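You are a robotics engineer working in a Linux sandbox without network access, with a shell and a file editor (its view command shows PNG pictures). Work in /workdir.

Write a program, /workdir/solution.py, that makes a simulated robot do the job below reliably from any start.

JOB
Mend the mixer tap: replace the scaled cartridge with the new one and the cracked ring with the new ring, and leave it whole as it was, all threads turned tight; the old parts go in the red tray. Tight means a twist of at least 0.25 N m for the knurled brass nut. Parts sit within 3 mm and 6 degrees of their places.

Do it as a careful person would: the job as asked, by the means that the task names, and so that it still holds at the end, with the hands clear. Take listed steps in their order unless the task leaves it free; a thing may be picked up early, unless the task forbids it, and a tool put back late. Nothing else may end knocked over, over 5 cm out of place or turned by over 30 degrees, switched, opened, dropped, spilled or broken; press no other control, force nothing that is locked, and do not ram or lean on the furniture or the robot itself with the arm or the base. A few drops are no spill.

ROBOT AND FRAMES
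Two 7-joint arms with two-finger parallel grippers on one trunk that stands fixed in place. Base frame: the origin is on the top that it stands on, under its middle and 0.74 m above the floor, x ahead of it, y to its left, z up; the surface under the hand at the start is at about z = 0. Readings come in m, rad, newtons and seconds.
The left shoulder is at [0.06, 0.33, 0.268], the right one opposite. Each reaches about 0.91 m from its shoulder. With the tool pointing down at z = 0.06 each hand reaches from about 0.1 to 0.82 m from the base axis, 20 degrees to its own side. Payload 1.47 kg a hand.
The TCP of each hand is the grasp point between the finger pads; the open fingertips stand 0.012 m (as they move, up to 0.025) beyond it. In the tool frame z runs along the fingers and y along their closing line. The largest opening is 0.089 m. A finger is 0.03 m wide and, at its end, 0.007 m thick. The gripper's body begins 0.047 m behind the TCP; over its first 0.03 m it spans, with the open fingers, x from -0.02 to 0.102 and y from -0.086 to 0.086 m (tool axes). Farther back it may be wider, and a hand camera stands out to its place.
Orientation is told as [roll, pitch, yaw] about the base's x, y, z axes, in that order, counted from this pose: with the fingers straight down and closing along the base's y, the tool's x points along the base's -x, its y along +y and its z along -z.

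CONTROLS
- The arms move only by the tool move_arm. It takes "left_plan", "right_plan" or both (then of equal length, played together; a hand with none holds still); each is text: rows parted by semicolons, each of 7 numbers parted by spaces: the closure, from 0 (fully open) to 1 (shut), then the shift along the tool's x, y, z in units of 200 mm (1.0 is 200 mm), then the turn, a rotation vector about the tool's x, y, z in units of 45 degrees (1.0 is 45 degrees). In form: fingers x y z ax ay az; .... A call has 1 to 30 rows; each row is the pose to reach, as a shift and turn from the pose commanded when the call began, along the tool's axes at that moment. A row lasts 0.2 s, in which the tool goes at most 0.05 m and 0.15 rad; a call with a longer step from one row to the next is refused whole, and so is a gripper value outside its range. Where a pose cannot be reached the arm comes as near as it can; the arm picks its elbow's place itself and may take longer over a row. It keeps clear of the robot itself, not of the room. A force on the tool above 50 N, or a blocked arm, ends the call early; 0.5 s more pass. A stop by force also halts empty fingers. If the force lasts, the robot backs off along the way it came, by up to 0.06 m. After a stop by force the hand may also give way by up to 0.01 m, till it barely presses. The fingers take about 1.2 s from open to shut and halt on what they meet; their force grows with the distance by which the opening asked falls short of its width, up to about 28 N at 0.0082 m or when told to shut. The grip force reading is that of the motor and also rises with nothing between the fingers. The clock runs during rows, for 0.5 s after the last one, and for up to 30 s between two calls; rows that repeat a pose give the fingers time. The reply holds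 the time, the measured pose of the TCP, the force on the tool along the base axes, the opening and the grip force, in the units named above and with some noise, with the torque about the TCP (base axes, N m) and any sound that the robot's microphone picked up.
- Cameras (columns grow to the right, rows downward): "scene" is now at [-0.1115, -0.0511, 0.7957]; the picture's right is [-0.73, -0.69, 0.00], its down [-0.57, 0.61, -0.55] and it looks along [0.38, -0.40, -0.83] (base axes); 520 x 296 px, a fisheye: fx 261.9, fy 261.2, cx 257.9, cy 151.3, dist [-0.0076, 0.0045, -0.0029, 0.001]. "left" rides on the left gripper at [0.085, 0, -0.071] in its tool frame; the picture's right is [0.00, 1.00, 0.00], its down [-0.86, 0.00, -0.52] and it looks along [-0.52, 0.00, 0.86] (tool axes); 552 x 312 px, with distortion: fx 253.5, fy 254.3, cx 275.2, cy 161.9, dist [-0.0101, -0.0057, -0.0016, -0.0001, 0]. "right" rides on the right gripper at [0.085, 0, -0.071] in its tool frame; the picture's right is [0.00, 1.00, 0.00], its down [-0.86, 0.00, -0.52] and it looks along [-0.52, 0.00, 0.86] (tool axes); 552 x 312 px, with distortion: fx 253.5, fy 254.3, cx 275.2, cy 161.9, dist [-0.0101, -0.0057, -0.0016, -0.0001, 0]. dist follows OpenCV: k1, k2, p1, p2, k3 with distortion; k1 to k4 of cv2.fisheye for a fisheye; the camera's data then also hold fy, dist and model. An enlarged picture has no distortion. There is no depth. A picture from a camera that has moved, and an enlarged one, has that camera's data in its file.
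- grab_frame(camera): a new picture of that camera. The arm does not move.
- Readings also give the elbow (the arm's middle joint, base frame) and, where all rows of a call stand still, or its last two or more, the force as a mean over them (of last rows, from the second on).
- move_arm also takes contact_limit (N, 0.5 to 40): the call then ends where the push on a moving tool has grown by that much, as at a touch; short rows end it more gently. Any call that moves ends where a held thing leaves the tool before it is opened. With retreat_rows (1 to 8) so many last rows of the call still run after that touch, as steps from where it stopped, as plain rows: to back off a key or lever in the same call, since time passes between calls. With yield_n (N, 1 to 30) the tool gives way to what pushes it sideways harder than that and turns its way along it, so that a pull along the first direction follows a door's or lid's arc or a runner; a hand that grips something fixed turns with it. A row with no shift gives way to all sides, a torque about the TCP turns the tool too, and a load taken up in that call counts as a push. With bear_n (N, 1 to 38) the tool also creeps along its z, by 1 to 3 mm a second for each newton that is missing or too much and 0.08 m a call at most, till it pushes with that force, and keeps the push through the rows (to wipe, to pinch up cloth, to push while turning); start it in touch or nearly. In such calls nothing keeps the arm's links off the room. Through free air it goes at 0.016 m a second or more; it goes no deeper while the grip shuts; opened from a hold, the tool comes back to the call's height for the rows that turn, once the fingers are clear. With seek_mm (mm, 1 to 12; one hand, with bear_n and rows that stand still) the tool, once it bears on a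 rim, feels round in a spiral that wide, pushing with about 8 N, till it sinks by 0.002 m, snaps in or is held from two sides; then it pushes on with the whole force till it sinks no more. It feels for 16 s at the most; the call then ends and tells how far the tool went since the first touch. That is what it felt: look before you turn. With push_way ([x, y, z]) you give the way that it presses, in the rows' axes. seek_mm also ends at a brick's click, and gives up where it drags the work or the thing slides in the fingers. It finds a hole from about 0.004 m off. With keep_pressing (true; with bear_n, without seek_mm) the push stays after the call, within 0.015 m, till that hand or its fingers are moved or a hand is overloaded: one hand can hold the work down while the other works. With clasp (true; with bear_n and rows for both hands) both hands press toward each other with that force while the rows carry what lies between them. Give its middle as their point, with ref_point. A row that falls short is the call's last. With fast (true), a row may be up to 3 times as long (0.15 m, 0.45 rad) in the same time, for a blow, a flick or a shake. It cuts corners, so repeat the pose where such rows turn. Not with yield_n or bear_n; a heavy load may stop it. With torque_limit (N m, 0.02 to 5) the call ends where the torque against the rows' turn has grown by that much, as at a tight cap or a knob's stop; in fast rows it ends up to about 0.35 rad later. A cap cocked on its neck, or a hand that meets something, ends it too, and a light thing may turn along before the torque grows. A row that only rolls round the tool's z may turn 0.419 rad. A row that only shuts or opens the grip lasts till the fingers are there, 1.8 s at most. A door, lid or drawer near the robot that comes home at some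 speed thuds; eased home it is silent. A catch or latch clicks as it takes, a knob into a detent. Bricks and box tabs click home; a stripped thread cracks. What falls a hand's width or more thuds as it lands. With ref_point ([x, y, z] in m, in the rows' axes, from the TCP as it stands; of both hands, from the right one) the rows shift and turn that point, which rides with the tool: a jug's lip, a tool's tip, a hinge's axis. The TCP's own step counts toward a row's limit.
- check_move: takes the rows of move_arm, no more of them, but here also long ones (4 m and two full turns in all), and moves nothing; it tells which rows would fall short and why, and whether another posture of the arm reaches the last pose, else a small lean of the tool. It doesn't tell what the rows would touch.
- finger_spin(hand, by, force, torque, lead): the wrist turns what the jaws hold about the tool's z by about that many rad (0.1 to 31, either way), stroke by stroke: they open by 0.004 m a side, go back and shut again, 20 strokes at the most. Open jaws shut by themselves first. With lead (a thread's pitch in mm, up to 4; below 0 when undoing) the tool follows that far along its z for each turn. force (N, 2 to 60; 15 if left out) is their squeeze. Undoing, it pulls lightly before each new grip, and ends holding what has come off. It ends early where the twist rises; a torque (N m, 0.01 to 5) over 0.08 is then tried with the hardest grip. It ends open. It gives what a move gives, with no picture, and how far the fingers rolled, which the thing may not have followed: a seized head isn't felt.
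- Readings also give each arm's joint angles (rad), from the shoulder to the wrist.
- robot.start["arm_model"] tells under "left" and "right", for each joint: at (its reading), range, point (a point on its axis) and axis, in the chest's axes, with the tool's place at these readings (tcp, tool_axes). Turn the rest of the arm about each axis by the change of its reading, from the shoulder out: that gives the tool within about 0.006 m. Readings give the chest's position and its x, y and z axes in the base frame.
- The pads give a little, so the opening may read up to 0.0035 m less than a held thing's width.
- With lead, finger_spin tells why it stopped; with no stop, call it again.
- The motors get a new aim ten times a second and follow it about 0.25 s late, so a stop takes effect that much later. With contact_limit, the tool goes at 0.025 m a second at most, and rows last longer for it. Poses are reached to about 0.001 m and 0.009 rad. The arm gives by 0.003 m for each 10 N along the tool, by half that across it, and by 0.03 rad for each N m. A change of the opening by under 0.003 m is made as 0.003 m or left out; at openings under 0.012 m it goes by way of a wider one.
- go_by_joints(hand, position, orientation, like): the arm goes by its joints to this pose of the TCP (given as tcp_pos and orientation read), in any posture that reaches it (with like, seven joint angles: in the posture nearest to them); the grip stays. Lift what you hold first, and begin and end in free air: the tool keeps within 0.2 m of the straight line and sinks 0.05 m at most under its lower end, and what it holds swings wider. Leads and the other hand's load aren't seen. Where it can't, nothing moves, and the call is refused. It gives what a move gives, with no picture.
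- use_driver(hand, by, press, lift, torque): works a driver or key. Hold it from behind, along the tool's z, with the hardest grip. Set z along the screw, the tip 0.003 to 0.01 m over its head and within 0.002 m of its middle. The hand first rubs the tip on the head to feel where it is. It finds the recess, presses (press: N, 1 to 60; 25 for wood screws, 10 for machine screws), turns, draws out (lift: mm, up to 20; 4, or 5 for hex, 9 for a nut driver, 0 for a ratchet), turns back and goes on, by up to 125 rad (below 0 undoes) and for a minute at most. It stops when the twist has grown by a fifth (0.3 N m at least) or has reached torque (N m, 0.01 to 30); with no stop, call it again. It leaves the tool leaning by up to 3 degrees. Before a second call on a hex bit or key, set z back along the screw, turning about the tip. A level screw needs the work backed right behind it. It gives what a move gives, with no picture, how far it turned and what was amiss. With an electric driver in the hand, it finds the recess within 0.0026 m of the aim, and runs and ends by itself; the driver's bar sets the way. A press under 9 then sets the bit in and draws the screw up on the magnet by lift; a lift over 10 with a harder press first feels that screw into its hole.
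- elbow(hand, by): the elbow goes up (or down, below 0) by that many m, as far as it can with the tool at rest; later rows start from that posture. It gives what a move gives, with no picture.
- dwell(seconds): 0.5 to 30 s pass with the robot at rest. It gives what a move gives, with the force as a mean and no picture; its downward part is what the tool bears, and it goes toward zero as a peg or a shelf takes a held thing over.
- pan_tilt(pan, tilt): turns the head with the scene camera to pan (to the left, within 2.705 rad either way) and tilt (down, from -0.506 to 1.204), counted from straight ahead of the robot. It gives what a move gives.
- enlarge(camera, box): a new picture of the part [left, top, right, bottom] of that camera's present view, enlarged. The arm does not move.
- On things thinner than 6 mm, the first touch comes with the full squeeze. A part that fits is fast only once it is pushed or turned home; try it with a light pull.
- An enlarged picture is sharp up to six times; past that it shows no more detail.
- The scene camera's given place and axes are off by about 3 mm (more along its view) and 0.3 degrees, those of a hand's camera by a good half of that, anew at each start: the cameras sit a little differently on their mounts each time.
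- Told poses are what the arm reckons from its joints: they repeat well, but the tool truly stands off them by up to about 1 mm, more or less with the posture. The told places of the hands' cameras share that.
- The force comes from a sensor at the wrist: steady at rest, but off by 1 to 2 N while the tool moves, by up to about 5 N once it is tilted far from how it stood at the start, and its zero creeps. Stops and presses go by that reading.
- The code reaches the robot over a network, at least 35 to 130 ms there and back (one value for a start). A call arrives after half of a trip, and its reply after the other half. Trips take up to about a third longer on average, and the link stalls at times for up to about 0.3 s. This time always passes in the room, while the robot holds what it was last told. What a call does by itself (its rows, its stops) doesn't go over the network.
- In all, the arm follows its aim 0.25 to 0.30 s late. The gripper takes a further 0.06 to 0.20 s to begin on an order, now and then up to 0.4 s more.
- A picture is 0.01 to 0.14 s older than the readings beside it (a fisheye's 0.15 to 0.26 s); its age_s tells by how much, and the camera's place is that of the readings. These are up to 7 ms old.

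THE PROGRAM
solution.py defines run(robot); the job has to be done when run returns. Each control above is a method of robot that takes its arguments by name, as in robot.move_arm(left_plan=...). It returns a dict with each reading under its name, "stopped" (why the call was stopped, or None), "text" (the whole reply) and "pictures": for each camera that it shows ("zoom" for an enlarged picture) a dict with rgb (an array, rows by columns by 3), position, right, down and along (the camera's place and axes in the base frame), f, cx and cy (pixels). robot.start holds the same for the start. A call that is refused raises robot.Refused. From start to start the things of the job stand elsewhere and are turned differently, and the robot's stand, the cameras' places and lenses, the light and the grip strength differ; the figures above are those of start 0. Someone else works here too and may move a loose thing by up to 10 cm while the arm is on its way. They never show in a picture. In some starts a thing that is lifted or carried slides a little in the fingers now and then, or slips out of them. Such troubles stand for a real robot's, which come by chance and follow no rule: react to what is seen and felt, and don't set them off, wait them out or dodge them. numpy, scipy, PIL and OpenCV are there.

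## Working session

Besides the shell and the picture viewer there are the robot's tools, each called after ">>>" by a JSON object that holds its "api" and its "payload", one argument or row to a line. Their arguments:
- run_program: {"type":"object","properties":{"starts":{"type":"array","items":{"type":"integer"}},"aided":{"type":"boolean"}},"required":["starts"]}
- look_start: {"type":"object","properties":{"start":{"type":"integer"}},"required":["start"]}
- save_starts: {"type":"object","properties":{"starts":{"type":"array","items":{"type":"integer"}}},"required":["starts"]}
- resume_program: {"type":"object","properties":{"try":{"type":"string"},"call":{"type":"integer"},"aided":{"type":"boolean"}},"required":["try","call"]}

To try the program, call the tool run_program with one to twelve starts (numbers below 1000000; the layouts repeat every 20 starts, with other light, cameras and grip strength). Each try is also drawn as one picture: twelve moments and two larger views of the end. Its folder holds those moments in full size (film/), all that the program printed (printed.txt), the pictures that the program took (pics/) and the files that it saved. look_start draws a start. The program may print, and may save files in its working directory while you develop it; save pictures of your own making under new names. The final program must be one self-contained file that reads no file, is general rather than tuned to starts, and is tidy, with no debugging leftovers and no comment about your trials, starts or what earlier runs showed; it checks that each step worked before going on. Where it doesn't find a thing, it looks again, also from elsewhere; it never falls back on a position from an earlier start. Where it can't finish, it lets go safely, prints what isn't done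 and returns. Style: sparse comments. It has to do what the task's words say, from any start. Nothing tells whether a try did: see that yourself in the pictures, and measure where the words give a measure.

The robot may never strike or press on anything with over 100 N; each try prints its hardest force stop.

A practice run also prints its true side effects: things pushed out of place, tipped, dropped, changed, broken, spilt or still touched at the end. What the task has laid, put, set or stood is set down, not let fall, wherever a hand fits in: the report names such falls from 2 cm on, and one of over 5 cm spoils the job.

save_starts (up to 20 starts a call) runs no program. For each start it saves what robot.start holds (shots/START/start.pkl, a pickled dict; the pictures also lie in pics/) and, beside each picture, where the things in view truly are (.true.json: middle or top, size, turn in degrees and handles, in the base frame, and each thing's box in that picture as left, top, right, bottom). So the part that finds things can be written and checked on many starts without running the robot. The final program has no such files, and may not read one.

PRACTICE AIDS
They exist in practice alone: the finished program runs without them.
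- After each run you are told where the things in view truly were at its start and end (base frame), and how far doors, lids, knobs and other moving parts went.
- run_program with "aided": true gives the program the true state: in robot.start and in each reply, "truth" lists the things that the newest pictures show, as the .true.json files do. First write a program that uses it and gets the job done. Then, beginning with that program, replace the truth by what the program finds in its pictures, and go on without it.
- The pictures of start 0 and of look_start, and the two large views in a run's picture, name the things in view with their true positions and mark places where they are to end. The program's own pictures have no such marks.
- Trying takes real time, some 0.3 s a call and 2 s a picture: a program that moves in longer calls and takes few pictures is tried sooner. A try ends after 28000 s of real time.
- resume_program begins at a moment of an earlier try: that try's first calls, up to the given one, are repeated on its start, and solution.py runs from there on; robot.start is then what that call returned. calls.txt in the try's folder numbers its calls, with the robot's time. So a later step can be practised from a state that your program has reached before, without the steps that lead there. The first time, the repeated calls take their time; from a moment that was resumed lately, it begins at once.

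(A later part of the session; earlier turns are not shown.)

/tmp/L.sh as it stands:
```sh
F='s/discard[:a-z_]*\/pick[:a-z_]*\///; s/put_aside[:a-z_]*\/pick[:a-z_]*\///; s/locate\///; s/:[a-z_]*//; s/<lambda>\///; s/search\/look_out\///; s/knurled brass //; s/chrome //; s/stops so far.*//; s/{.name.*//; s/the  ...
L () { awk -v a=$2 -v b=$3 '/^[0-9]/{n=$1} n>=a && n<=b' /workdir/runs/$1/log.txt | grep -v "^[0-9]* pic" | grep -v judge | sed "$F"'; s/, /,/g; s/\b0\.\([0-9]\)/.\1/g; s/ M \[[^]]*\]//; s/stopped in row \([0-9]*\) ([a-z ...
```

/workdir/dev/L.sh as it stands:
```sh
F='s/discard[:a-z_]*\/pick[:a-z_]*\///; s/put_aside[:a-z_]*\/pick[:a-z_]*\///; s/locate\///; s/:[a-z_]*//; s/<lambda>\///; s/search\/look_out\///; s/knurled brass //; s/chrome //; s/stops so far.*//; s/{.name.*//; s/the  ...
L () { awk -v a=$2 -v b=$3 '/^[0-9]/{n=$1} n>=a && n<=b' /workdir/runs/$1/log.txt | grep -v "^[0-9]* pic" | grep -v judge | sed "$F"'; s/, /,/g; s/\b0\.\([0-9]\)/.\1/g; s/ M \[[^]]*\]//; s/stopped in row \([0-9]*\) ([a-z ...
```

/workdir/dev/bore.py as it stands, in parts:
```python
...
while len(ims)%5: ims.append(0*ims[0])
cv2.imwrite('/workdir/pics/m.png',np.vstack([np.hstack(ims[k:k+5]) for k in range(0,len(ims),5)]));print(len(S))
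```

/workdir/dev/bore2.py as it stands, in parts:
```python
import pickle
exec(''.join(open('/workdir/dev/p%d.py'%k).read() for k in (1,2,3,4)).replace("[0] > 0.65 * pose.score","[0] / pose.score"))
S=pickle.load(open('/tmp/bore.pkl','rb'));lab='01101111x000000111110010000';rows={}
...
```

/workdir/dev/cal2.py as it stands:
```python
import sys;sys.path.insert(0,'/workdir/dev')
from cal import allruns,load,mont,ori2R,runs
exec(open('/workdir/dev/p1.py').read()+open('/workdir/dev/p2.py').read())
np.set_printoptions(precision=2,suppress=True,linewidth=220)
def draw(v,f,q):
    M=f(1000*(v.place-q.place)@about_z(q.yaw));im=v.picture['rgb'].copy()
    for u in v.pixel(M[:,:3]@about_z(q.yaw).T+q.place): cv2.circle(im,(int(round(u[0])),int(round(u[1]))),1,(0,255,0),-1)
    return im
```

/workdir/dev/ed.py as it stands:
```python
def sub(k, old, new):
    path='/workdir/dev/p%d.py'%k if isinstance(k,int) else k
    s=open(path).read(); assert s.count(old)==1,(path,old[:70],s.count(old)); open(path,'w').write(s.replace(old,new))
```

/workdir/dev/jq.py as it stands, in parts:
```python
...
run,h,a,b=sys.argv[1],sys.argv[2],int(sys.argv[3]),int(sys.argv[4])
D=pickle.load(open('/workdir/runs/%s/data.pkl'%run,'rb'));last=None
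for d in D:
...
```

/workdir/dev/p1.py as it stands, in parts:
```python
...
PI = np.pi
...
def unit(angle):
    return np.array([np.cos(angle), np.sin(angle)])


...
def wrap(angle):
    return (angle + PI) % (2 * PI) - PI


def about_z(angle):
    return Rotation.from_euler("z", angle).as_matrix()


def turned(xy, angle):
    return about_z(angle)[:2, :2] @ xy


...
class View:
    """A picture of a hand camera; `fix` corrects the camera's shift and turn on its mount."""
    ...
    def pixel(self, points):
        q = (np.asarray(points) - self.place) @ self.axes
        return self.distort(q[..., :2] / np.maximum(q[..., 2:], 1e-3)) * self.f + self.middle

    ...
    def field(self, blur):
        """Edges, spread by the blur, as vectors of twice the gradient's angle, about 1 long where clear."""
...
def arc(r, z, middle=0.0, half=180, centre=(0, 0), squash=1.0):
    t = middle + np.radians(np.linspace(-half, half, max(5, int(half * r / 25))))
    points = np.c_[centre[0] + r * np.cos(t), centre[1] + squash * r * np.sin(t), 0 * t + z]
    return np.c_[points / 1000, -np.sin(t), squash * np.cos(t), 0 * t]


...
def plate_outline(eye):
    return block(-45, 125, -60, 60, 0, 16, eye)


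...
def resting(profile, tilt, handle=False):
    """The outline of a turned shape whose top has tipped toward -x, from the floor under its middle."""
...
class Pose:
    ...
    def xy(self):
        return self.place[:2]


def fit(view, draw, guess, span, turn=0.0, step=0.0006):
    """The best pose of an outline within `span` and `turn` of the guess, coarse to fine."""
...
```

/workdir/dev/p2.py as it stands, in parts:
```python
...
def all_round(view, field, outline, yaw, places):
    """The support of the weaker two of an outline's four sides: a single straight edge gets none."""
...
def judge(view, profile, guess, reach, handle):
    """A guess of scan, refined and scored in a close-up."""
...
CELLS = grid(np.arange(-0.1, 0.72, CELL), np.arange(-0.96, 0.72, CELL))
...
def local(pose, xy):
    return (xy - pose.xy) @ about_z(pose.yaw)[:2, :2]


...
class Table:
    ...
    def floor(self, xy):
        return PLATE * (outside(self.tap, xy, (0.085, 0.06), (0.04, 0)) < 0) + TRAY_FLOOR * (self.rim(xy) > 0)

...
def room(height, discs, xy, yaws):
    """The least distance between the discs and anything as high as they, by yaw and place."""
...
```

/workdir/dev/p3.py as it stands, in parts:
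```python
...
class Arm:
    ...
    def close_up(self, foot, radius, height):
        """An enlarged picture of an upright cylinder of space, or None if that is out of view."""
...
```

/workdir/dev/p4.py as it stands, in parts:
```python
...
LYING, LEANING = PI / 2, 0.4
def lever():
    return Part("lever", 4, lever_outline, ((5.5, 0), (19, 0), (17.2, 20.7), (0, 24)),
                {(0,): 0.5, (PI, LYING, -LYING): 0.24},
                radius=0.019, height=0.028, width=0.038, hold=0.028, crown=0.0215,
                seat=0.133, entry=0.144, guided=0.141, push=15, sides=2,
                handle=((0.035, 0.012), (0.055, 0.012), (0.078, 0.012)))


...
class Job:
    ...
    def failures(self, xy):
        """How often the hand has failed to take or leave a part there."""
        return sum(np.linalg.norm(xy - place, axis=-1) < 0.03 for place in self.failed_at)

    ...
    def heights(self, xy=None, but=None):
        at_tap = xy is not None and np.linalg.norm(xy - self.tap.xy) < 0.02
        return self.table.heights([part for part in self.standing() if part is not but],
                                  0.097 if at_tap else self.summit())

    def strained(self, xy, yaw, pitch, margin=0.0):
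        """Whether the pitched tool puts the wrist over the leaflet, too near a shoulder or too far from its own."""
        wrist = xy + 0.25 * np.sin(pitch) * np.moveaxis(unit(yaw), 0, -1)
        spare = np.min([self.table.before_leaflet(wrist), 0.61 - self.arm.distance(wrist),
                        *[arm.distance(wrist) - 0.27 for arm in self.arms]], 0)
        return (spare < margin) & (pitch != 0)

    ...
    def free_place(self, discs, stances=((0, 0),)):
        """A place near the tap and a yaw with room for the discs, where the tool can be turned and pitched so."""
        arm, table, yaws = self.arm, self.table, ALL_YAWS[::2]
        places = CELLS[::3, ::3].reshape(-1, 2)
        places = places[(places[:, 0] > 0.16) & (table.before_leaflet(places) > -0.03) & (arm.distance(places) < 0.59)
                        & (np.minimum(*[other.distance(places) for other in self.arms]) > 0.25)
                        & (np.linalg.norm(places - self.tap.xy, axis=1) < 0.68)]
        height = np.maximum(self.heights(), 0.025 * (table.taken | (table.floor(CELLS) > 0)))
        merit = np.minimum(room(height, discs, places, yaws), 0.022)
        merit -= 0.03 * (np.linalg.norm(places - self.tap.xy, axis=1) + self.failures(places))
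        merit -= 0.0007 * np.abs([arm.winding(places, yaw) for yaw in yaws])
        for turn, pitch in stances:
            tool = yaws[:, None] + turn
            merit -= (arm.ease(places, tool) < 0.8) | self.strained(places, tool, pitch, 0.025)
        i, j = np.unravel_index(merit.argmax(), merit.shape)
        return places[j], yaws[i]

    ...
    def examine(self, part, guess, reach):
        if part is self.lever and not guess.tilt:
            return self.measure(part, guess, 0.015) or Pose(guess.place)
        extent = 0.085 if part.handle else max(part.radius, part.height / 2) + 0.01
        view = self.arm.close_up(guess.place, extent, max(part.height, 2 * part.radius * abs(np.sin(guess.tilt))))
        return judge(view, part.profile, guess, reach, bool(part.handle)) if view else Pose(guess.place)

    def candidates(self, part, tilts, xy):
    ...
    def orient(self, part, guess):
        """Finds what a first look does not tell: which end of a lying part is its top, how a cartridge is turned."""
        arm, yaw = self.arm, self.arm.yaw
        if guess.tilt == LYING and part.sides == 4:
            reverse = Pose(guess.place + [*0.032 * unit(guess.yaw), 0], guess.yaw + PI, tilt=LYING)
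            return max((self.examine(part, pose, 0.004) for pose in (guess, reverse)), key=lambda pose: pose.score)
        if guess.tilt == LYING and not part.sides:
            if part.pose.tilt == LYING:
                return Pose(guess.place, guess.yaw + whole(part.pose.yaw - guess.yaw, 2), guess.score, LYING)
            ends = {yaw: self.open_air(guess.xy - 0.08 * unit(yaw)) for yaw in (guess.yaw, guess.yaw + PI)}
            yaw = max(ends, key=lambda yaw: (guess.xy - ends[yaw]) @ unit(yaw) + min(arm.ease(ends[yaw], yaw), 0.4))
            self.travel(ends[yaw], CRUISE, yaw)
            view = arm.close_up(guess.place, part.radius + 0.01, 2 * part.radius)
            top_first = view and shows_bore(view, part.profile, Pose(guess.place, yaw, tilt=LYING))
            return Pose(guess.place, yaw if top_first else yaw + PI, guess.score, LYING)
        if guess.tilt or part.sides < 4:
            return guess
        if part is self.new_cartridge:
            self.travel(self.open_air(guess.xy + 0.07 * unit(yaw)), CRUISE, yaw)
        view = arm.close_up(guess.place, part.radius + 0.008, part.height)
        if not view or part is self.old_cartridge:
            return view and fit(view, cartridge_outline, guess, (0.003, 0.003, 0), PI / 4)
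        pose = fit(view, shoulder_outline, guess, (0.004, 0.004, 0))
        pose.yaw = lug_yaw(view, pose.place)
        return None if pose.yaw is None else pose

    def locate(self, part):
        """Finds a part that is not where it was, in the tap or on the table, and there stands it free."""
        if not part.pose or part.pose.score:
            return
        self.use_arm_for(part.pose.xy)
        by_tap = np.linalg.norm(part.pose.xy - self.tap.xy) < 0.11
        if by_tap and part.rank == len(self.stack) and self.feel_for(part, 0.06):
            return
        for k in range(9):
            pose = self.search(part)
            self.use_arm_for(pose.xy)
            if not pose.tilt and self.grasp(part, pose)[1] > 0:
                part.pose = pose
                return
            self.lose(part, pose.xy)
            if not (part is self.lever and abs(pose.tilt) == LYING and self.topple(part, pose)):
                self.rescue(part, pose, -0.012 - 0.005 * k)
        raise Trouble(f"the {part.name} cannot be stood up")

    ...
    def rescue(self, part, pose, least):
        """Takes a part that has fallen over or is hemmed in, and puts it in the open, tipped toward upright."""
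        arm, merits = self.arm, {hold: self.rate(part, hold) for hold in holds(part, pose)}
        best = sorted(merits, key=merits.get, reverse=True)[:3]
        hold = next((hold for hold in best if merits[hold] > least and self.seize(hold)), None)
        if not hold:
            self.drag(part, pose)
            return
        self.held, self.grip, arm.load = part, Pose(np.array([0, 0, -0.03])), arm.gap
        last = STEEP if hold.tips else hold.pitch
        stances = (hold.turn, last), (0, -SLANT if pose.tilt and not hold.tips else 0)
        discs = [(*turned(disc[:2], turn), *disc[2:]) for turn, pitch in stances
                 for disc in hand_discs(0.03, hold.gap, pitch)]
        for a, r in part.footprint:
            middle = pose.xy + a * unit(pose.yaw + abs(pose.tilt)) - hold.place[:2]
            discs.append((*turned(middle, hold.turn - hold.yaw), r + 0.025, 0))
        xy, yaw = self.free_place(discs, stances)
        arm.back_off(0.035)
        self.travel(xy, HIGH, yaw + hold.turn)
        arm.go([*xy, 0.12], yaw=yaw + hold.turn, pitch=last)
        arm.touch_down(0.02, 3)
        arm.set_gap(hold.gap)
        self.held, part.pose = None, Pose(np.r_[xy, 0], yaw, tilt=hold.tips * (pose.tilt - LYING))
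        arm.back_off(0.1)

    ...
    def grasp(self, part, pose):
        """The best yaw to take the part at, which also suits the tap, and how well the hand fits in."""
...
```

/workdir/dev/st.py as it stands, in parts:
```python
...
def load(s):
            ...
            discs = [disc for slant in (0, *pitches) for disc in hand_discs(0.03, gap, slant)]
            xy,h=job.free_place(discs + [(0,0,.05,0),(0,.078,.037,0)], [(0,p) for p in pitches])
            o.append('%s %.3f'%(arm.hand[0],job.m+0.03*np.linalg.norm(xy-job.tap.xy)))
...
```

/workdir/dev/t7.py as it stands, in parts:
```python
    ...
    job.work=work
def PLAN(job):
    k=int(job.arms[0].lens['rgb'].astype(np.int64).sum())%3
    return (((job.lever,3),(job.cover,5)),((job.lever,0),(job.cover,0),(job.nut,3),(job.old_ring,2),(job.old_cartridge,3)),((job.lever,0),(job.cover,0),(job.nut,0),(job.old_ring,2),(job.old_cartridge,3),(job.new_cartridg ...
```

```bash
cd /workdir && cat > dev/ov.py <<'E'
import sys,pickle
exec(''.join(open('/workdir/dev/p%d.py'%k).read() for k in (1,2,3,4)))
ims=[]
for a in sys.argv[1:]:
    r,sel=a.split(':');D=pickle.load(open('/workdir/runs/%s/data.pkl'%r,'rb'))
    for i in sel.split(','):
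        d=D[abs(int(i))];q=dict(d['pic']);q['rgb']=cv2.imdecode(q['rgb'],1);v=View(q,d['fix'])
        pr,place,yaw,tilt,score,h=d['judge'];M=resting(pr,tilt,h)(1000*(v.place-place)@about_z(yaw))
        U=v.pixel(M[:,:3]@about_z(yaw).T+place);c=(U.max(0)+U.min(0))/2;w=int(np.ptp(U,axis=0).max()*1.35)
        k=300/w;im=cv2.resize(cv2.getRectSubPix(q['rgb'][...,::-1].copy(),(w,w),tuple(map(float,c))),(300,300))
        for u in ((U-c)*k+149.5)[::2] if i[0]!='-' else ():
            if (u>0).all() and (u<299).all(): im[int(round(u[1])),int(round(u[0]))]=(0,0,255)
        cv2.putText(im,'%s t%d %.2f'%(i,np.degrees(tilt),score),(2,14),0,0.45,(255,0,0),1);ims.append(im)
while len(ims)%4: ims.append(0*ims[0])
cv2.imwrite('/workdir/pics/m.png',np.vstack([np.hstack(ims[k:k+4]) for k in range(0,len(ims),4)]))
E
python3 dev/ov.py 039_start10:-235,235,236,229 039_start7:81,87,70,103
```

```text
(no output)
```

View /workdir/pics/m.png

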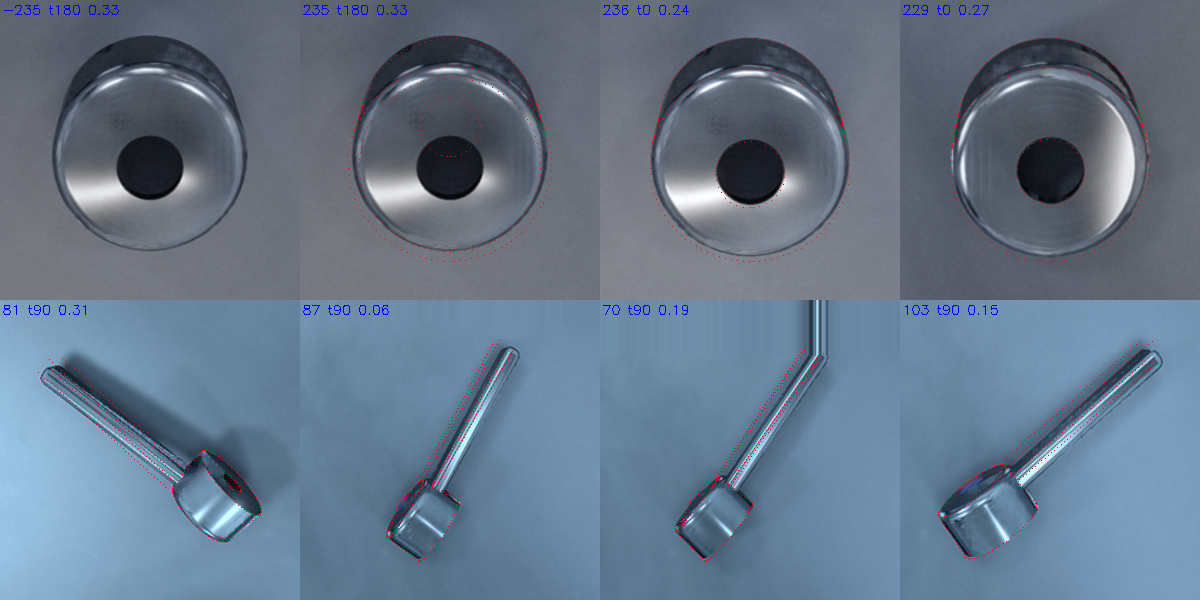

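```bash
cd /workdir && cat > dev/col.py <<'E'
import glob,pickle,numpy as np
NAMES={'lever':'chrome lever','cover':'chrome cover','nut':'knurled brass nut'}
S=[]
for r in sorted(glob.glob('/workdir/runs/03[1-9]_*')):
    try: D=pickle.load(open(r+'/data.pkl','rb'))
    except Exception: continue
    for i,d in enumerate(D):
        if 'judge' not in d or 'confirm' not in d['tag']: continue
        name=[x for x in d['tag'].split('/') if ':' in x][0].split(':')[1].replace('_',' ')
        if name not in NAMES: continue
        t=d['truth'].get(NAMES[name]);place=d['judge'][1]
        hit=t and np.linalg.norm(np.array(t['centre'][:2])-place[:2])<(0.045 if name=='lever' else 0.015)
        S.append((r.split('/')[-1],i,name,t['tilt'] if hit else None,d['judge'],d['pic'],d['fix']))
pickle.dump(S,open('/tmp/conf.pkl','wb'));print(len(S))
E
python3 dev/col.py; cat > dev/x3.py <<'E'
import pickle,collections
exec(''.join(open('/workdir/dev/p%d.py'%k).read() for k in (1,2,3,4)))
R=collections.defaultdict(list)
cls=lambda a:'decoy' if a is None else 'up' if a<8 else 'inv' if a>168 else 'lie' if 75<a<105 else 'lean'
for r,i,name,tt,(pr,place,yaw,tilt,score,h),pic,fix in pickle.load(open('/tmp/conf.pkl','rb')):
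    q=dict(pic);q['rgb']=cv2.imdecode(q['rgb'],1);v=View(q,fix);pr=globals()[name]().profile
    if name!='lever':
        if tilt%PI or cls(tt) not in('up','inv'): continue
        p=fit(v,lambda eye:arc(*pr[-1]),Pose(place),(0.002,0.002,0));R[name,cls(tt)].append(p.score)
    elif cls(tt) in('decoy',cls(abs(np.degrees(tilt)))):
        k=cls(tt),cls(abs(np.degrees(tilt)))
        R[(*k,'old')].append(score);R[(*k,'hub')].append(judge(v,pr,Pose(place,yaw,0,tilt),0.002,False).score)
for k in sorted(R): print(k,len(R[k]),np.round(np.percentile(R[k],[0,10,25,50,75,90,100]),2))
E
python3 dev/x3.py
```

```text
365
('cover', 'inv') 49 [0.02 0.04 0.08 0.1  0.12 0.18 0.23]
('cover', 'up') 32 [0.45 0.46 0.5  0.51 0.54 0.55 0.55]
('decoy', 'inv', 'hub') 10 [-0.05 -0.04 -0.01  0.04  0.32  0.42  0.45]
('decoy', 'inv', 'old') 10 [-0.05 -0.02 -0.01  0.04  0.32  0.42  0.45]
('decoy', 'lie', 'hub') 13 [-0.38 -0.03  0.04  0.13  0.26  0.32  0.38]
('decoy', 'lie', 'old') 13 [-0.34 -0.08  0.02  0.12  0.25  0.31  0.36]
('inv', 'inv', 'hub') 44 [0.   0.14 0.29 0.35 0.41 0.45 0.51]
('inv', 'inv', 'old') 44 [0.01 0.11 0.27 0.35 0.43 0.47 0.51]
('lie', 'lie', 'hub') 36 [0.11 0.19 0.26 0.3  0.34 0.35 0.44]
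('lie', 'lie', 'old') 36 [-0.14  0.01  0.15  0.23  0.31  0.34  0.37]
('nut', 'inv') 28 [0.06 0.06 0.07 0.12 0.21 0.25 0.32]
('nut', 'up') 37 [0.26 0.45 0.47 0.52 0.54 0.57 0.57]
```

```bash
cd /workdir && sed -i "s/ or 'confirm' not in d\['tag'\]: continue/: continue/; s/t\['tilt'\] if hit else None/t if hit else None/; s/if name not in NAMES: continue/if name!='lever': continue/" dev/col.py && python3 dev/col.py; cat > dev/x3.py <<'E'
import pickle,collections
exec(''.join(open('/workdir/dev/p%d.py'%k).read() for k in (1,2,3,4)))
R=collections.defaultdict(list);off=[]
for r,i,name,t,(pr,place,yaw,tilt,score,h),pic,fix in pickle.load(open('/tmp/conf.pkl','rb')):
    if not t or abs(t['tilt']-90)>2 or abs(tilt)!=LYING or r<'032': continue
    d=np.degrees(wrap(yaw+PI/2-np.radians(t['yaw'])))*np.sign(tilt)
    if abs(d)>28: continue
    q=dict(pic);q['rgb']=cv2.imdecode(q['rgb'],1);v=View(q,fix);pr=lever().profile;k='right' if abs(d)<8 else 'wrong'
    R[k,'old'].append(score);g=Pose(place,yaw,0,tilt)
    p=fit(v,resting(pr,tilt),g,(0.002,0.002,0));o=resting(pr,tilt)(1000*(v.place-p.place)@about_z(yaw))
    R[k,'hub'].append(all_round(v,v.field(1.2),o,yaw,p.place[None])[0]);R[k,'hubmean'].append(p.score)
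    if k=='right': off.append([d,*(1000*local(g,p.xy)*[np.sign(tilt),1])])
for k in sorted(R): print(k,len(R[k]),np.round(np.percentile(R[k],[0,10,25,50,75,90,100]),2))
print(np.median(off,0),np.std(off,0))
E
python3 dev/x3.py
```

```text
1192
('right', 'hub') 59 [-0.12  0.13  0.2   0.27  0.31  0.36  0.42]
('right', 'hubmean') 59 [0.1  0.21 0.24 0.27 0.3  0.32 0.35]
('right', 'old') 59 [-0.22  0.13  0.2   0.26  0.31  0.36  0.42]
('wrong', 'hub') 42 [-0.16 -0.11 -0.03  0.12  0.2   0.23  0.32]
('wrong', 'hubmean') 42 [0.07 0.09 0.12 0.14 0.17 0.21 0.23]
('wrong', 'old') 42 [-0.16 -0.14 -0.09  0.09  0.16  0.21  0.29]
[1.86889595 0.         0.        ] [2.04731239 0.91354345 0.71730494]
```

```bash
cd /workdir && python3 - <<'E'
import sys;sys.path.insert(0,'dev')
from ed import sub
sub(4,'''    def strained(self''','''    def clutter(self):
        return np.maximum(self.heights(), 0.025 * (self.table.taken | (self.table.floor(CELLS) > 0)))

    def strained(self''')
sub(4,'''        height = np.maximum(self.heights(), 0.025 * (table.taken | (table.floor(CELLS) > 0)))
        merit = np.minimum(room(height, discs, places, yaws), 0.022)
''','''        merit = np.minimum(room(self.clutter(), discs, places, yaws), 0.022)
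''')
sub(4,'''        return judge(view, part.profile, guess, reach, bool(part.handle)) if view else Pose(guess.place)
''','''        pose = judge(view, part.profile, guess, reach, bool(part.handle)) if view else Pose(guess.place)
        if part is self.lever and room(self.clutter(), [(0, 0, part.radius, 0)], pose.xy[None], [0]) > 0:
            pose.score += 0.1   # its edges are faint, but nothing on the bare table looks like it
        return pose
''')
sub(4,'''        if guess.tilt or part.sides < 4:
            return guess
''','''        if part in (self.nut, self.cover) and not guess.tilt % PI:
            view = arm.close_up(guess.place, part.radius + 0.01, part.height)
            upright = not view or fit(view, lambda eye: arc(*part.profile[-1]), guess, (0.002, 0.002, 0)).score > 0.36
            return Pose(guess.place, guess.yaw, guess.score, 0 if upright else PI)
        if guess.tilt or part.sides < 4:
            return guess
''')
sub(4,'which end of a lying part is its top, how a cartridge is turned."""','which end of a part is its top, and how a cartridge is turned."""')
sub(4,"if not pose.tilt and self.grasp(part, pose)[1] > 0:","if not pose.tilt and self.grasp(part, pose)[1] > 0 and self.failures(pose.xy) < 2:")
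sub(4,'''        for a, r in part.footprint:
            middle = pose.xy + a * unit(pose.yaw + abs(pose.tilt)) - hold.place[:2]
            discs.append((*turned(middle, hold.turn - hold.yaw), r + 0.025, 0))
''','''        for a, r, low in [(a, r + 0.025, 0) for a, r in part.footprint] + [(0, 0.125, 0.085)]:
            middle = pose.xy + a * unit(pose.yaw + abs(pose.tilt)) - hold.place[:2]
            discs.append((*turned(middle, hold.turn - hold.yaw), r, low))
''')
sub('dev/st.py',"[(0,0,.05,0),","[(0,0,.125,.085),(0,0,.05,0),")
E
python3 dev/st.py; . dev/L.sh; L 039_start17 178 186 150 | grep -v "travel\|TRUTH"
```

```text
0 r 0.007 r 0.020 | 1 l 0.020 l 0.021 r 0.021 r 0.021 | 2 l 0.021 l 0.021 r 0.020 r 0.021 | 3 l 0.008 l 0.021 r 0.018 r 0.021 | 4 l -0.005 l 0.019 r 0.022 r 0.021 | 5 l 0.019 l 0.022 r 0.021 r 0.021 | 6 l 0.011 l 0.019 r 0.022 r 0.020 | 7 l 0.021 l 0.022 r 0.021 r 0.019 | 8 l 0.019 l 0.020 r 0.020 r 0.021 | 9 l 0.020 l 0.020 r 0.020 r 0.021 | 10 r 0.022 r 0.020 | 11 l 0.021 l 0.021 r 0.017 r 0.020 | 12 l 0.019 l 0.021 r 0.021 r 0.021 | 13 l 0.021 l 0.016 r 0.022 r 0.021 | 14 r 0.019 r 0.021 | 15 l 0.021 l 0.020 r 0.021 r 0.021 | 16 l 0.019 l 0.020 r 0.020 r 0.020 | 17 l 0.019 l 0.021 r 0.022 r 0.022 | 18 l 0.022 l 0.021 r 0.019 r 0.021 | 19 l 0.019 l 0.015 r 0.020 r 0.016 |  find_dots (288.3 428.1 .0 y113.4 s1.00) -> (288.7 428.0 .0 y114.0 s1.00)
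181 350.9 pick/reach_round l [.2894,.428,.0631] [-.005,-.002,-1.152] F [-.1,-.1,.1] g .0601 0
182 351.9 pick/reach_round l [.2881,.4278,.0631] [-.005,-.002,-1.152] F [.1,-.1,.2] g .0601 0
183 354.6 pick/reach_round l cl [.2884,.4278,.028] [-.005,-.002,-1.152] F [-.2,-.2,.1] g .0601 0
 find_dots (288.7 428.0 .0 y114.0 s1.00) -> None
185 355.6 pick l [.2884,.4278,.0281] [-.005,-.002,-1.152] F [-.2,-.1,.0] g .0601 0
 RAISE Miss the fingers did not get the lever pick
```

```bash
cd /workdir && python3 - <<'E'
import sys;sys.path.insert(0,'dev')
from ed import sub
s=open('dev/t7.py').read();s=s[:s.index('def PLAN')]+"def PLAN(job): return (job.lever,4),(job.cover,4),(job.nut,2)\n";open('dev/t7.py','w').write(s)
E
dev/mk dev/dropper.py dev/t7.py
```

```text
(no output)
```

>>> {"api": "run_program", "payload": {
  "starts": [3,7,10,4,11,19],
  "aided": true
}}

```text
start 3: the program ran to its end; ended at 1098 s after 665 calls; force stops 0; side effects: none; picture: runs/040_start3/film.png
truly, at the start (base frame, m): mixer tap body middle [0.238, -0.255, 0.054], turned -133.0 degrees; new cartridge middle [0.335, 0.054, 0.037], turned -82.0 degrees; new ring middle [0.347, -0.015, 0.008], turned -82.0 degrees; chrome cover middle [0.28, -0.21, 0.113], turned -133.0 degrees; chrome lever middle [0.256, -0.235, 0.147], turned -133.0 degrees; leaflet middle [0.536, -0.15, 0.133], turned -89.0 degrees; parts tray middle [0.342, 0.02, 0.006], turned -82.0 degrees; red tray middle [0.256, -0.561, 0.013], turned -97.0 degrees
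truly, at the end (base frame, m): mixer tap body middle [0.236, -0.256, 0.054], turned -132.0 degrees; new cartridge middle [0.335, 0.054, 0.037], turned -82.0 degrees; new ring middle [0.347, -0.015, 0.008], turned -82.0 degrees; knurled brass nut middle [0.278, -0.21, 0.111], turned -132.0 degrees; chrome cover middle [0.443, -0.665, 0.018], turned -157.0 degrees; chrome lever middle [0.43, -0.582, 0.014], turned -139.0 degrees; scrap tray top [0.256, -0.561, 0.004], turned -97.0 degrees; red tray middle [0.256, -0.561, 0.013], turned -97.0 degrees; red towel middle [0.399, 0.39, 0.023], its own corners [[0.438, 0.42, 0.006], [0.444, 0.507, 0.015], [0.411, 0.377, 0.056], [0.321, 0.273, 0.001]], 20% lying open
lever 69 ok 92[23]:-90/t90 push 105[8]:0/t0
lever 114 ok 131[17]:180/t177 G0,-1T 166[21]:90/t90 push 179[8]:0/t0
lever 205 ok 226[21]:90/t90 push 239[8]:0/t0
cover 253 ok 329[76]:90/t90 G270,0 364[20]:90/t90 G0,0T 392[14]:0/t0
cover 425 ok 440[15]:180/t180 G0,0 468[14]:180/t180 G0,-1T 533[52]:90/t90 G0,0T 562[16]:0/t0
cover 571 ok 594[17]:180/t? OFF999 G0,-1T 630[19]:90/t90 G0,0T 657[14]:0/t0
finished
real 1269 sim 1098.0 calls 657

start 7: the program ran to its end; ended at 1173 s after 685 calls; force stops 0; side effects: none; picture: runs/040_start7/film.png
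truly, at the start (base frame, m): mixer tap body middle [0.3, -0.299, 0.054], turned -100.0 degrees; new cartridge middle [0.346, 0.019, 0.037], turned -99.0 degrees; new ring middle [0.337, -0.051, 0.008], turned -99.0 degrees; chrome cover middle [0.311, -0.238, 0.113], turned -100.0 degrees; chrome lever middle [0.305, -0.272, 0.147], turned -100.0 degrees; scrap tray top [0.401, -0.558, 0.004], turned -107.0 degrees; leaflet middle [0.56, -0.166, 0.133], turned -99.0 degrees; parts tray middle [0.342, -0.016, 0.006], turned -99.0 degrees; red tray middle [0.401, -0.558, 0.013], turned -107.0 degrees
truly, at the end (base frame, m): mixer tap body middle [0.3, -0.299, 0.054], turned -99.0 degrees; new cartridge middle [0.338, 0.037, 0.037], turned -100.0 degrees; new ring middle [0.328, -0.032, 0.008], turned -100.0 degrees; knurled brass nut middle [0.31, -0.238, 0.111], turned -99.0 degrees; chrome cover middle [0.355, 0.239, 0.018], turned -25.0 degrees; chrome lever middle [0.207, 0.078, 0.014], turned 121.0 degrees; red towel middle [0.449, 0.391, 0.023], its own corners [[0.488, 0.42, 0.006], [0.494, 0.508, 0.015], [0.461, 0.378, 0.056], [0.372, 0.273, 0.001]], 20% lying open; parts tray middle [0.335, 0.003, 0.006], turned -101.0 degrees
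lever 66 ok 108[42]:180/t90 G90,1 145[22]:-90/t90 push 158[8]:0/t0
lever 184 ok 203[19]:180/t177 G0,-1T 257[40]:-90/t90 push 267[6]:0/t0
lever 277 ok 284[7]:0/t0 G180,0 305[7]:0/t0
cover 318 ok 414[96]:90/t90 G90,0 449[20]:90/t90 G0,0T 480[16]:0/t0
cover 489 ok 502[13]:180/t? OFF999 G0,-1T 533[17]:90/t90 G0,0T 569[16]:0/t0
cover 578 ok 672[94]:0/t0
finished
real 1423 sim 1173.0 calls 672

start 10: the program ran to its end; ended at 665 s after 419 calls; force stops 0; side effects: none; picture: runs/040_start10/film.png
truly, at the start (base frame, m): mixer tap body middle [0.32, -0.323, 0.054], turned -138.0 degrees; new cartridge middle [0.371, -0.01, 0.037], turned -100.0 degrees; new ring middle [0.361, -0.079, 0.008], turned -100.0 degrees; chrome cover middle [0.366, -0.281, 0.113], turned -138.0 degrees; chrome lever middle [0.34, -0.305, 0.147], turned -138.0 degrees; scrap tray top [0.336, -0.563, 0.004], turned -120.0 degrees; red tray middle [0.336, -0.563, 0.013], turned -120.0 degrees; parts tray middle [0.367, -0.044, 0.006], turned -100.0 degrees; leaflet middle [0.565, -0.298, 0.133], turned -87.0 degrees
truly, at the end (base frame, m): mixer tap body middle [0.32, -0.323, 0.054], turned -138.0 degrees; new cartridge middle [0.371, -0.01, 0.037], turned -100.0 degrees; new ring middle [0.361, -0.079, 0.008], turned -100.0 degrees; knurled brass nut middle [0.366, -0.281, 0.111], turned -138.0 degrees; chrome cover middle [0.221, 0.099, 0.027], turned -178.0 degrees; chrome lever middle [0.239, -0.155, 0.014], turned -30.0 degrees; scrap tray top [0.336, -0.567, 0.004], turned -124.0 degrees; parts tray middle [0.367, -0.044, 0.006], turned -100.0 degrees; red towel middle [0.448, 0.341, 0.023], its own corners [[0.488, 0.37, 0.006], [0.494,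 0.458, 0.015], [0.461, 0.327, 0.056], [0.371, 0.223, 0.001]], 20% lying open
lever 119 ok 129[6]:0/t0 G180,0h 152[7]:0/t0
cover 164 FAIL cap 381[213]:90/t90 x210,0 G240,0 ([0.221, 0.099, 0.027], 90)
finished
real 801 sim 662.7 calls 414

start 4: the program ran to its end; ended at 1022 s after 596 calls; force stops 0; side effects: none; picture: runs/040_start4/film.png
truly, at the start (base frame, m): mixer tap body middle [0.23, -0.192, 0.054], turned -116.0 degrees; new cartridge middle [0.261, 0.148, 0.037], turned -86.0 degrees; new ring middle [0.268, 0.078, 0.008], turned -86.0 degrees; chrome cover middle [0.257, -0.137, 0.113], turned -116.0 degrees; chrome lever middle [0.242, -0.168, 0.147], turned -116.0 degrees; leaflet middle [0.473, -0.22, 0.133], turned -85.0 degrees; red tray middle [0.247, -0.453, 0.013], turned -101.0 degrees; parts tray middle [0.265, 0.113, 0.006], turned -86.0 degrees
truly, at the end (base frame, m): mixer tap body middle [0.229, -0.195, 0.054], turned -116.0 degrees; new cartridge middle [0.261, 0.148, 0.037], turned -86.0 degrees; new ring middle [0.268, 0.078, 0.008], turned -86.0 degrees; knurled brass nut middle [0.255, -0.139, 0.111], turned -116.0 degrees; chrome cover middle [0.263, -0.123, 0.132], turned -123.0 degrees; chrome lever middle [0.363, -0.571, 0.014], turned -39.0 degrees; scrap tray top [0.247, -0.453, 0.004], turned -101.0 degrees; leaflet middle [0.473, -0.22, 0.133], turned -85.0 degrees; parts tray middle [0.265, 0.113, 0.006], turned -86.0 degrees; red tray middle [0.247, -0.453, 0.013], turned -101.0 degrees; red towel middle [0.349, 0.49, 0.023], its own corners [[0.388, 0.52, 0.006], [0.394, 0.607, 0.015], [0.361, 0.477, 0.056], [0.271, 0.373, 0.001]], 20% lying open
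lever 68 ok 89[21]:180/t171 G0,0 119[19]:180/t177 G0,-1T 143[17]:180/t177 G0,-1T 176[18]:180/t90 G0,-1T 198[8]:0/t0
lever 224 ok 245[21]:180/t177 G0,-1T 298[39]:90/t90 push 311[8]:0/t0
cover 339 FAIL cap intap ([0.263, -0.123, 0.132], 42)
finished
real 1278 sim 1019.9 calls 592

start 11: the program ran to its end; ended at 1185 s after 666 calls; force stops 0; side effects: mixer lever was dropped, not set down; picture: runs/040_start11/film.png
truly, at the start (base frame, m): mixer tap body middle [0.242, -0.255, 0.054], turned -128.0 degrees; new cartridge middle [0.277, 0.017, 0.037], turned -71.0 degrees; new ring middle [0.302, -0.048, 0.008], turned -71.0 degrees; chrome cover middle [0.28, -0.206, 0.113], turned -128.0 degrees; chrome lever middle [0.259, -0.233, 0.147], turned -128.0 degrees; leaflet middle [0.529, -0.17, 0.133], turned -89.0 degrees; red tray middle [0.247, -0.576, 0.013], turned -96.0 degrees; parts tray middle [0.29, -0.015, 0.006], turned -71.0 degrees
truly, at the end (base frame, m): mixer tap body middle [0.24, -0.255, 0.054], turned -127.0 degrees; new cartridge middle [0.277, 0.017, 0.037], turned -71.0 degrees; new ring middle [0.302, -0.048, 0.008], turned -71.0 degrees; knurled brass nut middle [0.278, -0.206, 0.111], turned -127.0 degrees; chrome cover middle [0.443, -0.541, 0.018], turned 10.0 degrees; chrome lever middle [0.354, -0.429, 0.014], turned -5.0 degrees; scaled cartridge middle [0.277, -0.205, 0.111], turned -127.0 degrees; scrap tray top [0.247, -0.576, 0.004], turned -96.0 degrees; red tray middle [0.247, -0.576, 0.013], turned -96.0 degrees; leaflet middle [0.529, -0.17, 0.133], turned -89.0 degrees; red towel middle [0.399, 0.39, 0.023], its own corners [[0.438, 0.42, 0.006], [0.444, 0.507, 0.015], [0.411,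 0.377, 0.056], [0.321, 0.273, 0.001]], 20% lying open
lever 74 ok 82[8]:0/t0 drag 95[8]:0/t0
lever 104 ok 130[21]:180/t177 G90,0h 164[19]:180/t177 G0,-1T 199[20]:-90/t90 push 212[8]:0/t0
lever 239 ok 259[20]:180/t177 G0,0 308[35]:180/t177 G0,-1T 340[19]:90/t90 push 353[8]:0/t0
cover 367 ok intap
cover 459 ok 447[42]:0/t0 484[21]:90/t90 G180,0 519[20]:90/t90 G0,0T 548[15]:0/t0
cover 583 ok 599[16]:180/t180 G0,-1T 630[17]:90/t90 G0,0T 658[15]:0/t0
finished
real 1342 sim 1185.0 calls 658

start 19: the program ran to its end; ended at 714 s after 506 calls; force stops 0; side effects: none; picture: runs/040_start19/film.png
truly, at the start (base frame, m): mixer tap body middle [0.375, -0.004, 0.054], turned -81.0 degrees; new cartridge middle [0.401, 0.317, 0.037], turned -107.0 degrees; new ring middle [0.382, 0.25, 0.008], turned -107.0 degrees; chrome cover middle [0.365, 0.057, 0.113], turned -81.0 degrees; chrome lever middle [0.371, 0.022, 0.147], turned -81.0 degrees; scrap tray top [0.352, -0.282, 0.004], turned -96.0 degrees; red tray middle [0.352, -0.282, 0.013], turned -96.0 degrees; leaflet middle [0.588, -0.07, 0.133], turned -88.0 degrees; parts tray middle [0.392, 0.283, 0.006], turned -107.0 degrees
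truly, at the end (base frame, m): mixer tap body middle [0.374, -0.004, 0.054], turned -80.0 degrees; new cartridge middle [0.401, 0.317, 0.037], turned -107.0 degrees; new ring middle [0.382, 0.25, 0.008], turned -107.0 degrees; knurled brass nut middle [0.364, 0.057, 0.111], turned -80.0 degrees; chrome cover middle [0.121, 0.236, 0.018], turned -137.0 degrees; chrome lever middle [0.237, 0.067, 0.014], turned -109.0 degrees; scrap tray top [0.352, -0.282, 0.004], turned -96.0 degrees; parts tray middle [0.392, 0.283, 0.006], turned -107.0 degrees
lever 87 ok 107[20]:90/t90 push 119[8]:0/t0 G180,0h 140[7]:0/t0
lever 149 ok 174[20]:180/t177 G0,-1T 206[18]:-90/t90 push 219[8]:0/t0
cover 276 FAIL [0.12 0.23 0.1 ] 394[114]:180/t180 412[16]:180/t180 430[16]:180/t180 447[15]:180/t180 464[15]:180/t180 481[15]:180/t180 498[15]:180/t180 ([0.121, 0.236, 0.018], 180)
finished
real 894 sim 713.8 calls 500
```

```bash
cd /workdir && . dev/L.sh; L 040_start4 337 372 140 | grep -v "travel"
```

```text
 TRUTH cover [.255,-.139,.186] -115.0 0 [.168,.204]
 TESTDROP cover 1
339 676.7 r [.2735,-.0956,.1997] [.0,.003,-1.36] F [-.2,-.1,.2] g .0739 0
341 679.9 feel_for r [.2554,-.1379,.2158] [.003,-.007,-1.309] F [-.1,.3,.3] g .0255 0
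342 682.6 feel_for r cl [.2553,-.1376,.1837] [.003,-.007,-1.309] F [-.3,.2,.3] g .0255 0 CONTACT11
 TRUTH cover [.263,-.123,.132] -123.0 42 [.099,.165]
343 683.5 feel_for r [.2554,-.1391,.2042] [.003,-.007,-1.309] F [-.2,.2,.3] g .0255 0
 fit cover_outline (255.5 -138.7 122.7 y-116.1 s0.00) -> (253.6 -143.1 122.7 y-116.1 s0.08)
 fit cover_outline (255.5 -138.7 122.7 y-116.1 s0.00) -> (272.3 -122.2 122.7 y-116.1 s0.17)
 fit plate_outline (255.5 -138.7 .0 y-116.1 s0.00) -> (286.0 -224.7 .0 y-107.5 s0.24)
 fit cover_outline (286.0 -224.7 122.7 y-107.5 s0.00) -> (279.4 -216.3 122.7 y-107.5 s0.06)
356 702.4 reach_round r [.2861,-.2242,.1936] [.005,-.003,-1.238] F [-.3,.1,.3] g .076 0
357 705.2 reach_round r cl [.2861,-.2244,.1547] [.004,-.003,-1.246] F [-.2,.2,.4] g .076 0
 fit cover_outline (286.0 -224.7 122.7 y-107.5 s0.00) -> (284.0 -220.9 122.7 y-107.5 s0.02)
359 707.2 put_aside/pick r [.2862,-.2243,.1548] [.004,-.003,-1.246] F [-.3,.2,.4] g .0 23
360 709.3 put_aside/pick r [.2862,-.2243,.1548] [.004,-.003,-1.246] F [-.2,.3,.4] g .076 0
 RAISE Miss the fingers did not get the cover put_aside/pick
362 712.5 feel_for r [.2862,-.2251,.2157] [-.003,.002,-1.246] F [-.2,-.2,.2] g .0264 0
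363 716.8 feel_for r cl [.2857,-.225,.1508] [-.003,.002,-1.246] F [-.2,.1,.3] g .0264 0
364 717.6 feel_for r [.2862,-.2248,.1712] [-.002,.002,-1.246] F [-.4,.1,.2] g .0264 0
```

```bash
cd /workdir && grep -h "fit plate_outline" runs/03[78]*/log.txt | sed 's/.* s//; s/)//' | sort | tr '\n' ' '; cat > dev/x4.py <<'E'
import pickle
exec(''.join(open('/workdir/dev/p%d.py'%k).read() for k in (1,2,3,4)))
d=[d for d in pickle.load(open('/workdir/runs/040_start4/data.pkl','rb')) if 'sight_plate' in d['tag']][0]
q=dict(d['pic']);q['rgb']=cv2.imdecode(q['rgb'],1);v=View(q,d['fix']);im=cv2.resize(q['rgb'][...,::-1],None,fx=1.5,fy=1.5)
for reach,c in ((0.006,(0,255,0)),(0.11,(0,0,255))):
    p=fit(v,plate_outline,Pose(np.array([.2555,-.1387,0]),np.radians(-116.1)),(reach,reach,0),0.5,step=0.003);print(p)
    for u in v.pixel(plate_outline(1000*(v.place-p.place)@about_z(p.yaw))[::3,:3]@about_z(p.yaw).T+p.place)*1.5:
        if 0<u[0]<827 and 0<u[1]<467: im[int(u[1]),int(u[0])]=c
cv2.imwrite('/workdir/pics/m.png',im)
E
python3 dev/x4.py
```

```text
0.18 0.20 0.22 0.22 0.22 0.23 0.23 0.23 0.24 0.24 0.25 0.25 0.25 0.26 0.26 0.26 0.26 0.26 0.26 0.27 0.27 0.27 0.27 0.28 0.28 0.29 0.29 0.29 0.30 0.30 0.30 0.30 0.30 0.30 0.31 0.32 0.33 0.33 0.33 0.34 0.35 0.35 0.35 0.35 0.36 0.39 0.40 0.44 Pose(place=array([ 0.25449058, -0.13866061,  0.        ]), yaw=np.float64(-2.010067326689187), score=np.float64(0.19255936376165614), tilt=0.0)
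Pose(place=array([ 0.28597099, -0.22463617,  0.        ]), yaw=np.float64(-1.8762078679867606), score=np.float64(0.23507902323898064), tilt=0.0)
```

```bash
cd /workdir; ls dev; cat dev/fin; wc -l dev/p?.py; grep -n "sight_plate" dev/p?.py
```

```text
L.sh
base.py
bias.py
bore.py
bore2.py
cal.py
cal2.py
col.py
dat.py
dots.py
drift.py
dropper.py
e1.py
e2.py
e3.py
e4.py
e5.py
e6.py
e7.py
ed.py
fd.py
fin
jd.py
jd2.py
jd3.py
jd4.py
jd5.py
jd6.py
jd7.py
jq.py
js.py
landed.py
lat.py
lg
mk
mont.py
near.py
ov.py
p1.py
p2.py
p2_v5.py
p3.py
p3_v5.py
p3_v6.py
p4.py
p4_v1.py
p4_v2.py
p4_v3.py
p4_v4.py
p4_v5.py
p4_v6.py
p5.py
plan.py
shw.py
slides.py
spy.py
st.py
st2.py
sv.py
t1.py
t2.py
t3.py
t4.py
t5.py
t6.py
t7.py
t8.py
t9.py
vis.py
x.py
x1.py
x2.py
x3.py
x4.py
#!/bin/bash
cd /workdir; cat dev/p1.py dev/p2.py dev/p3.py dev/p4.py dev/p5.py > solution.py; python3 -c "import solution" && rm -rf __pycache__; wc -l solution.py
  300 dev/p1.py
  274 dev/p2.py
  175 dev/p3.py
  827 dev/p4.py
   12 dev/p5.py
 1588 total
dev/p4.py:286:    def sight_plate(self, reach):
dev/p4.py:303:                self.sight_plate(0.11)
dev/p4.py:338:            self.sight_plate(0.11)
dev/p4.py:776:            self.sight_plate(0.006)
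```

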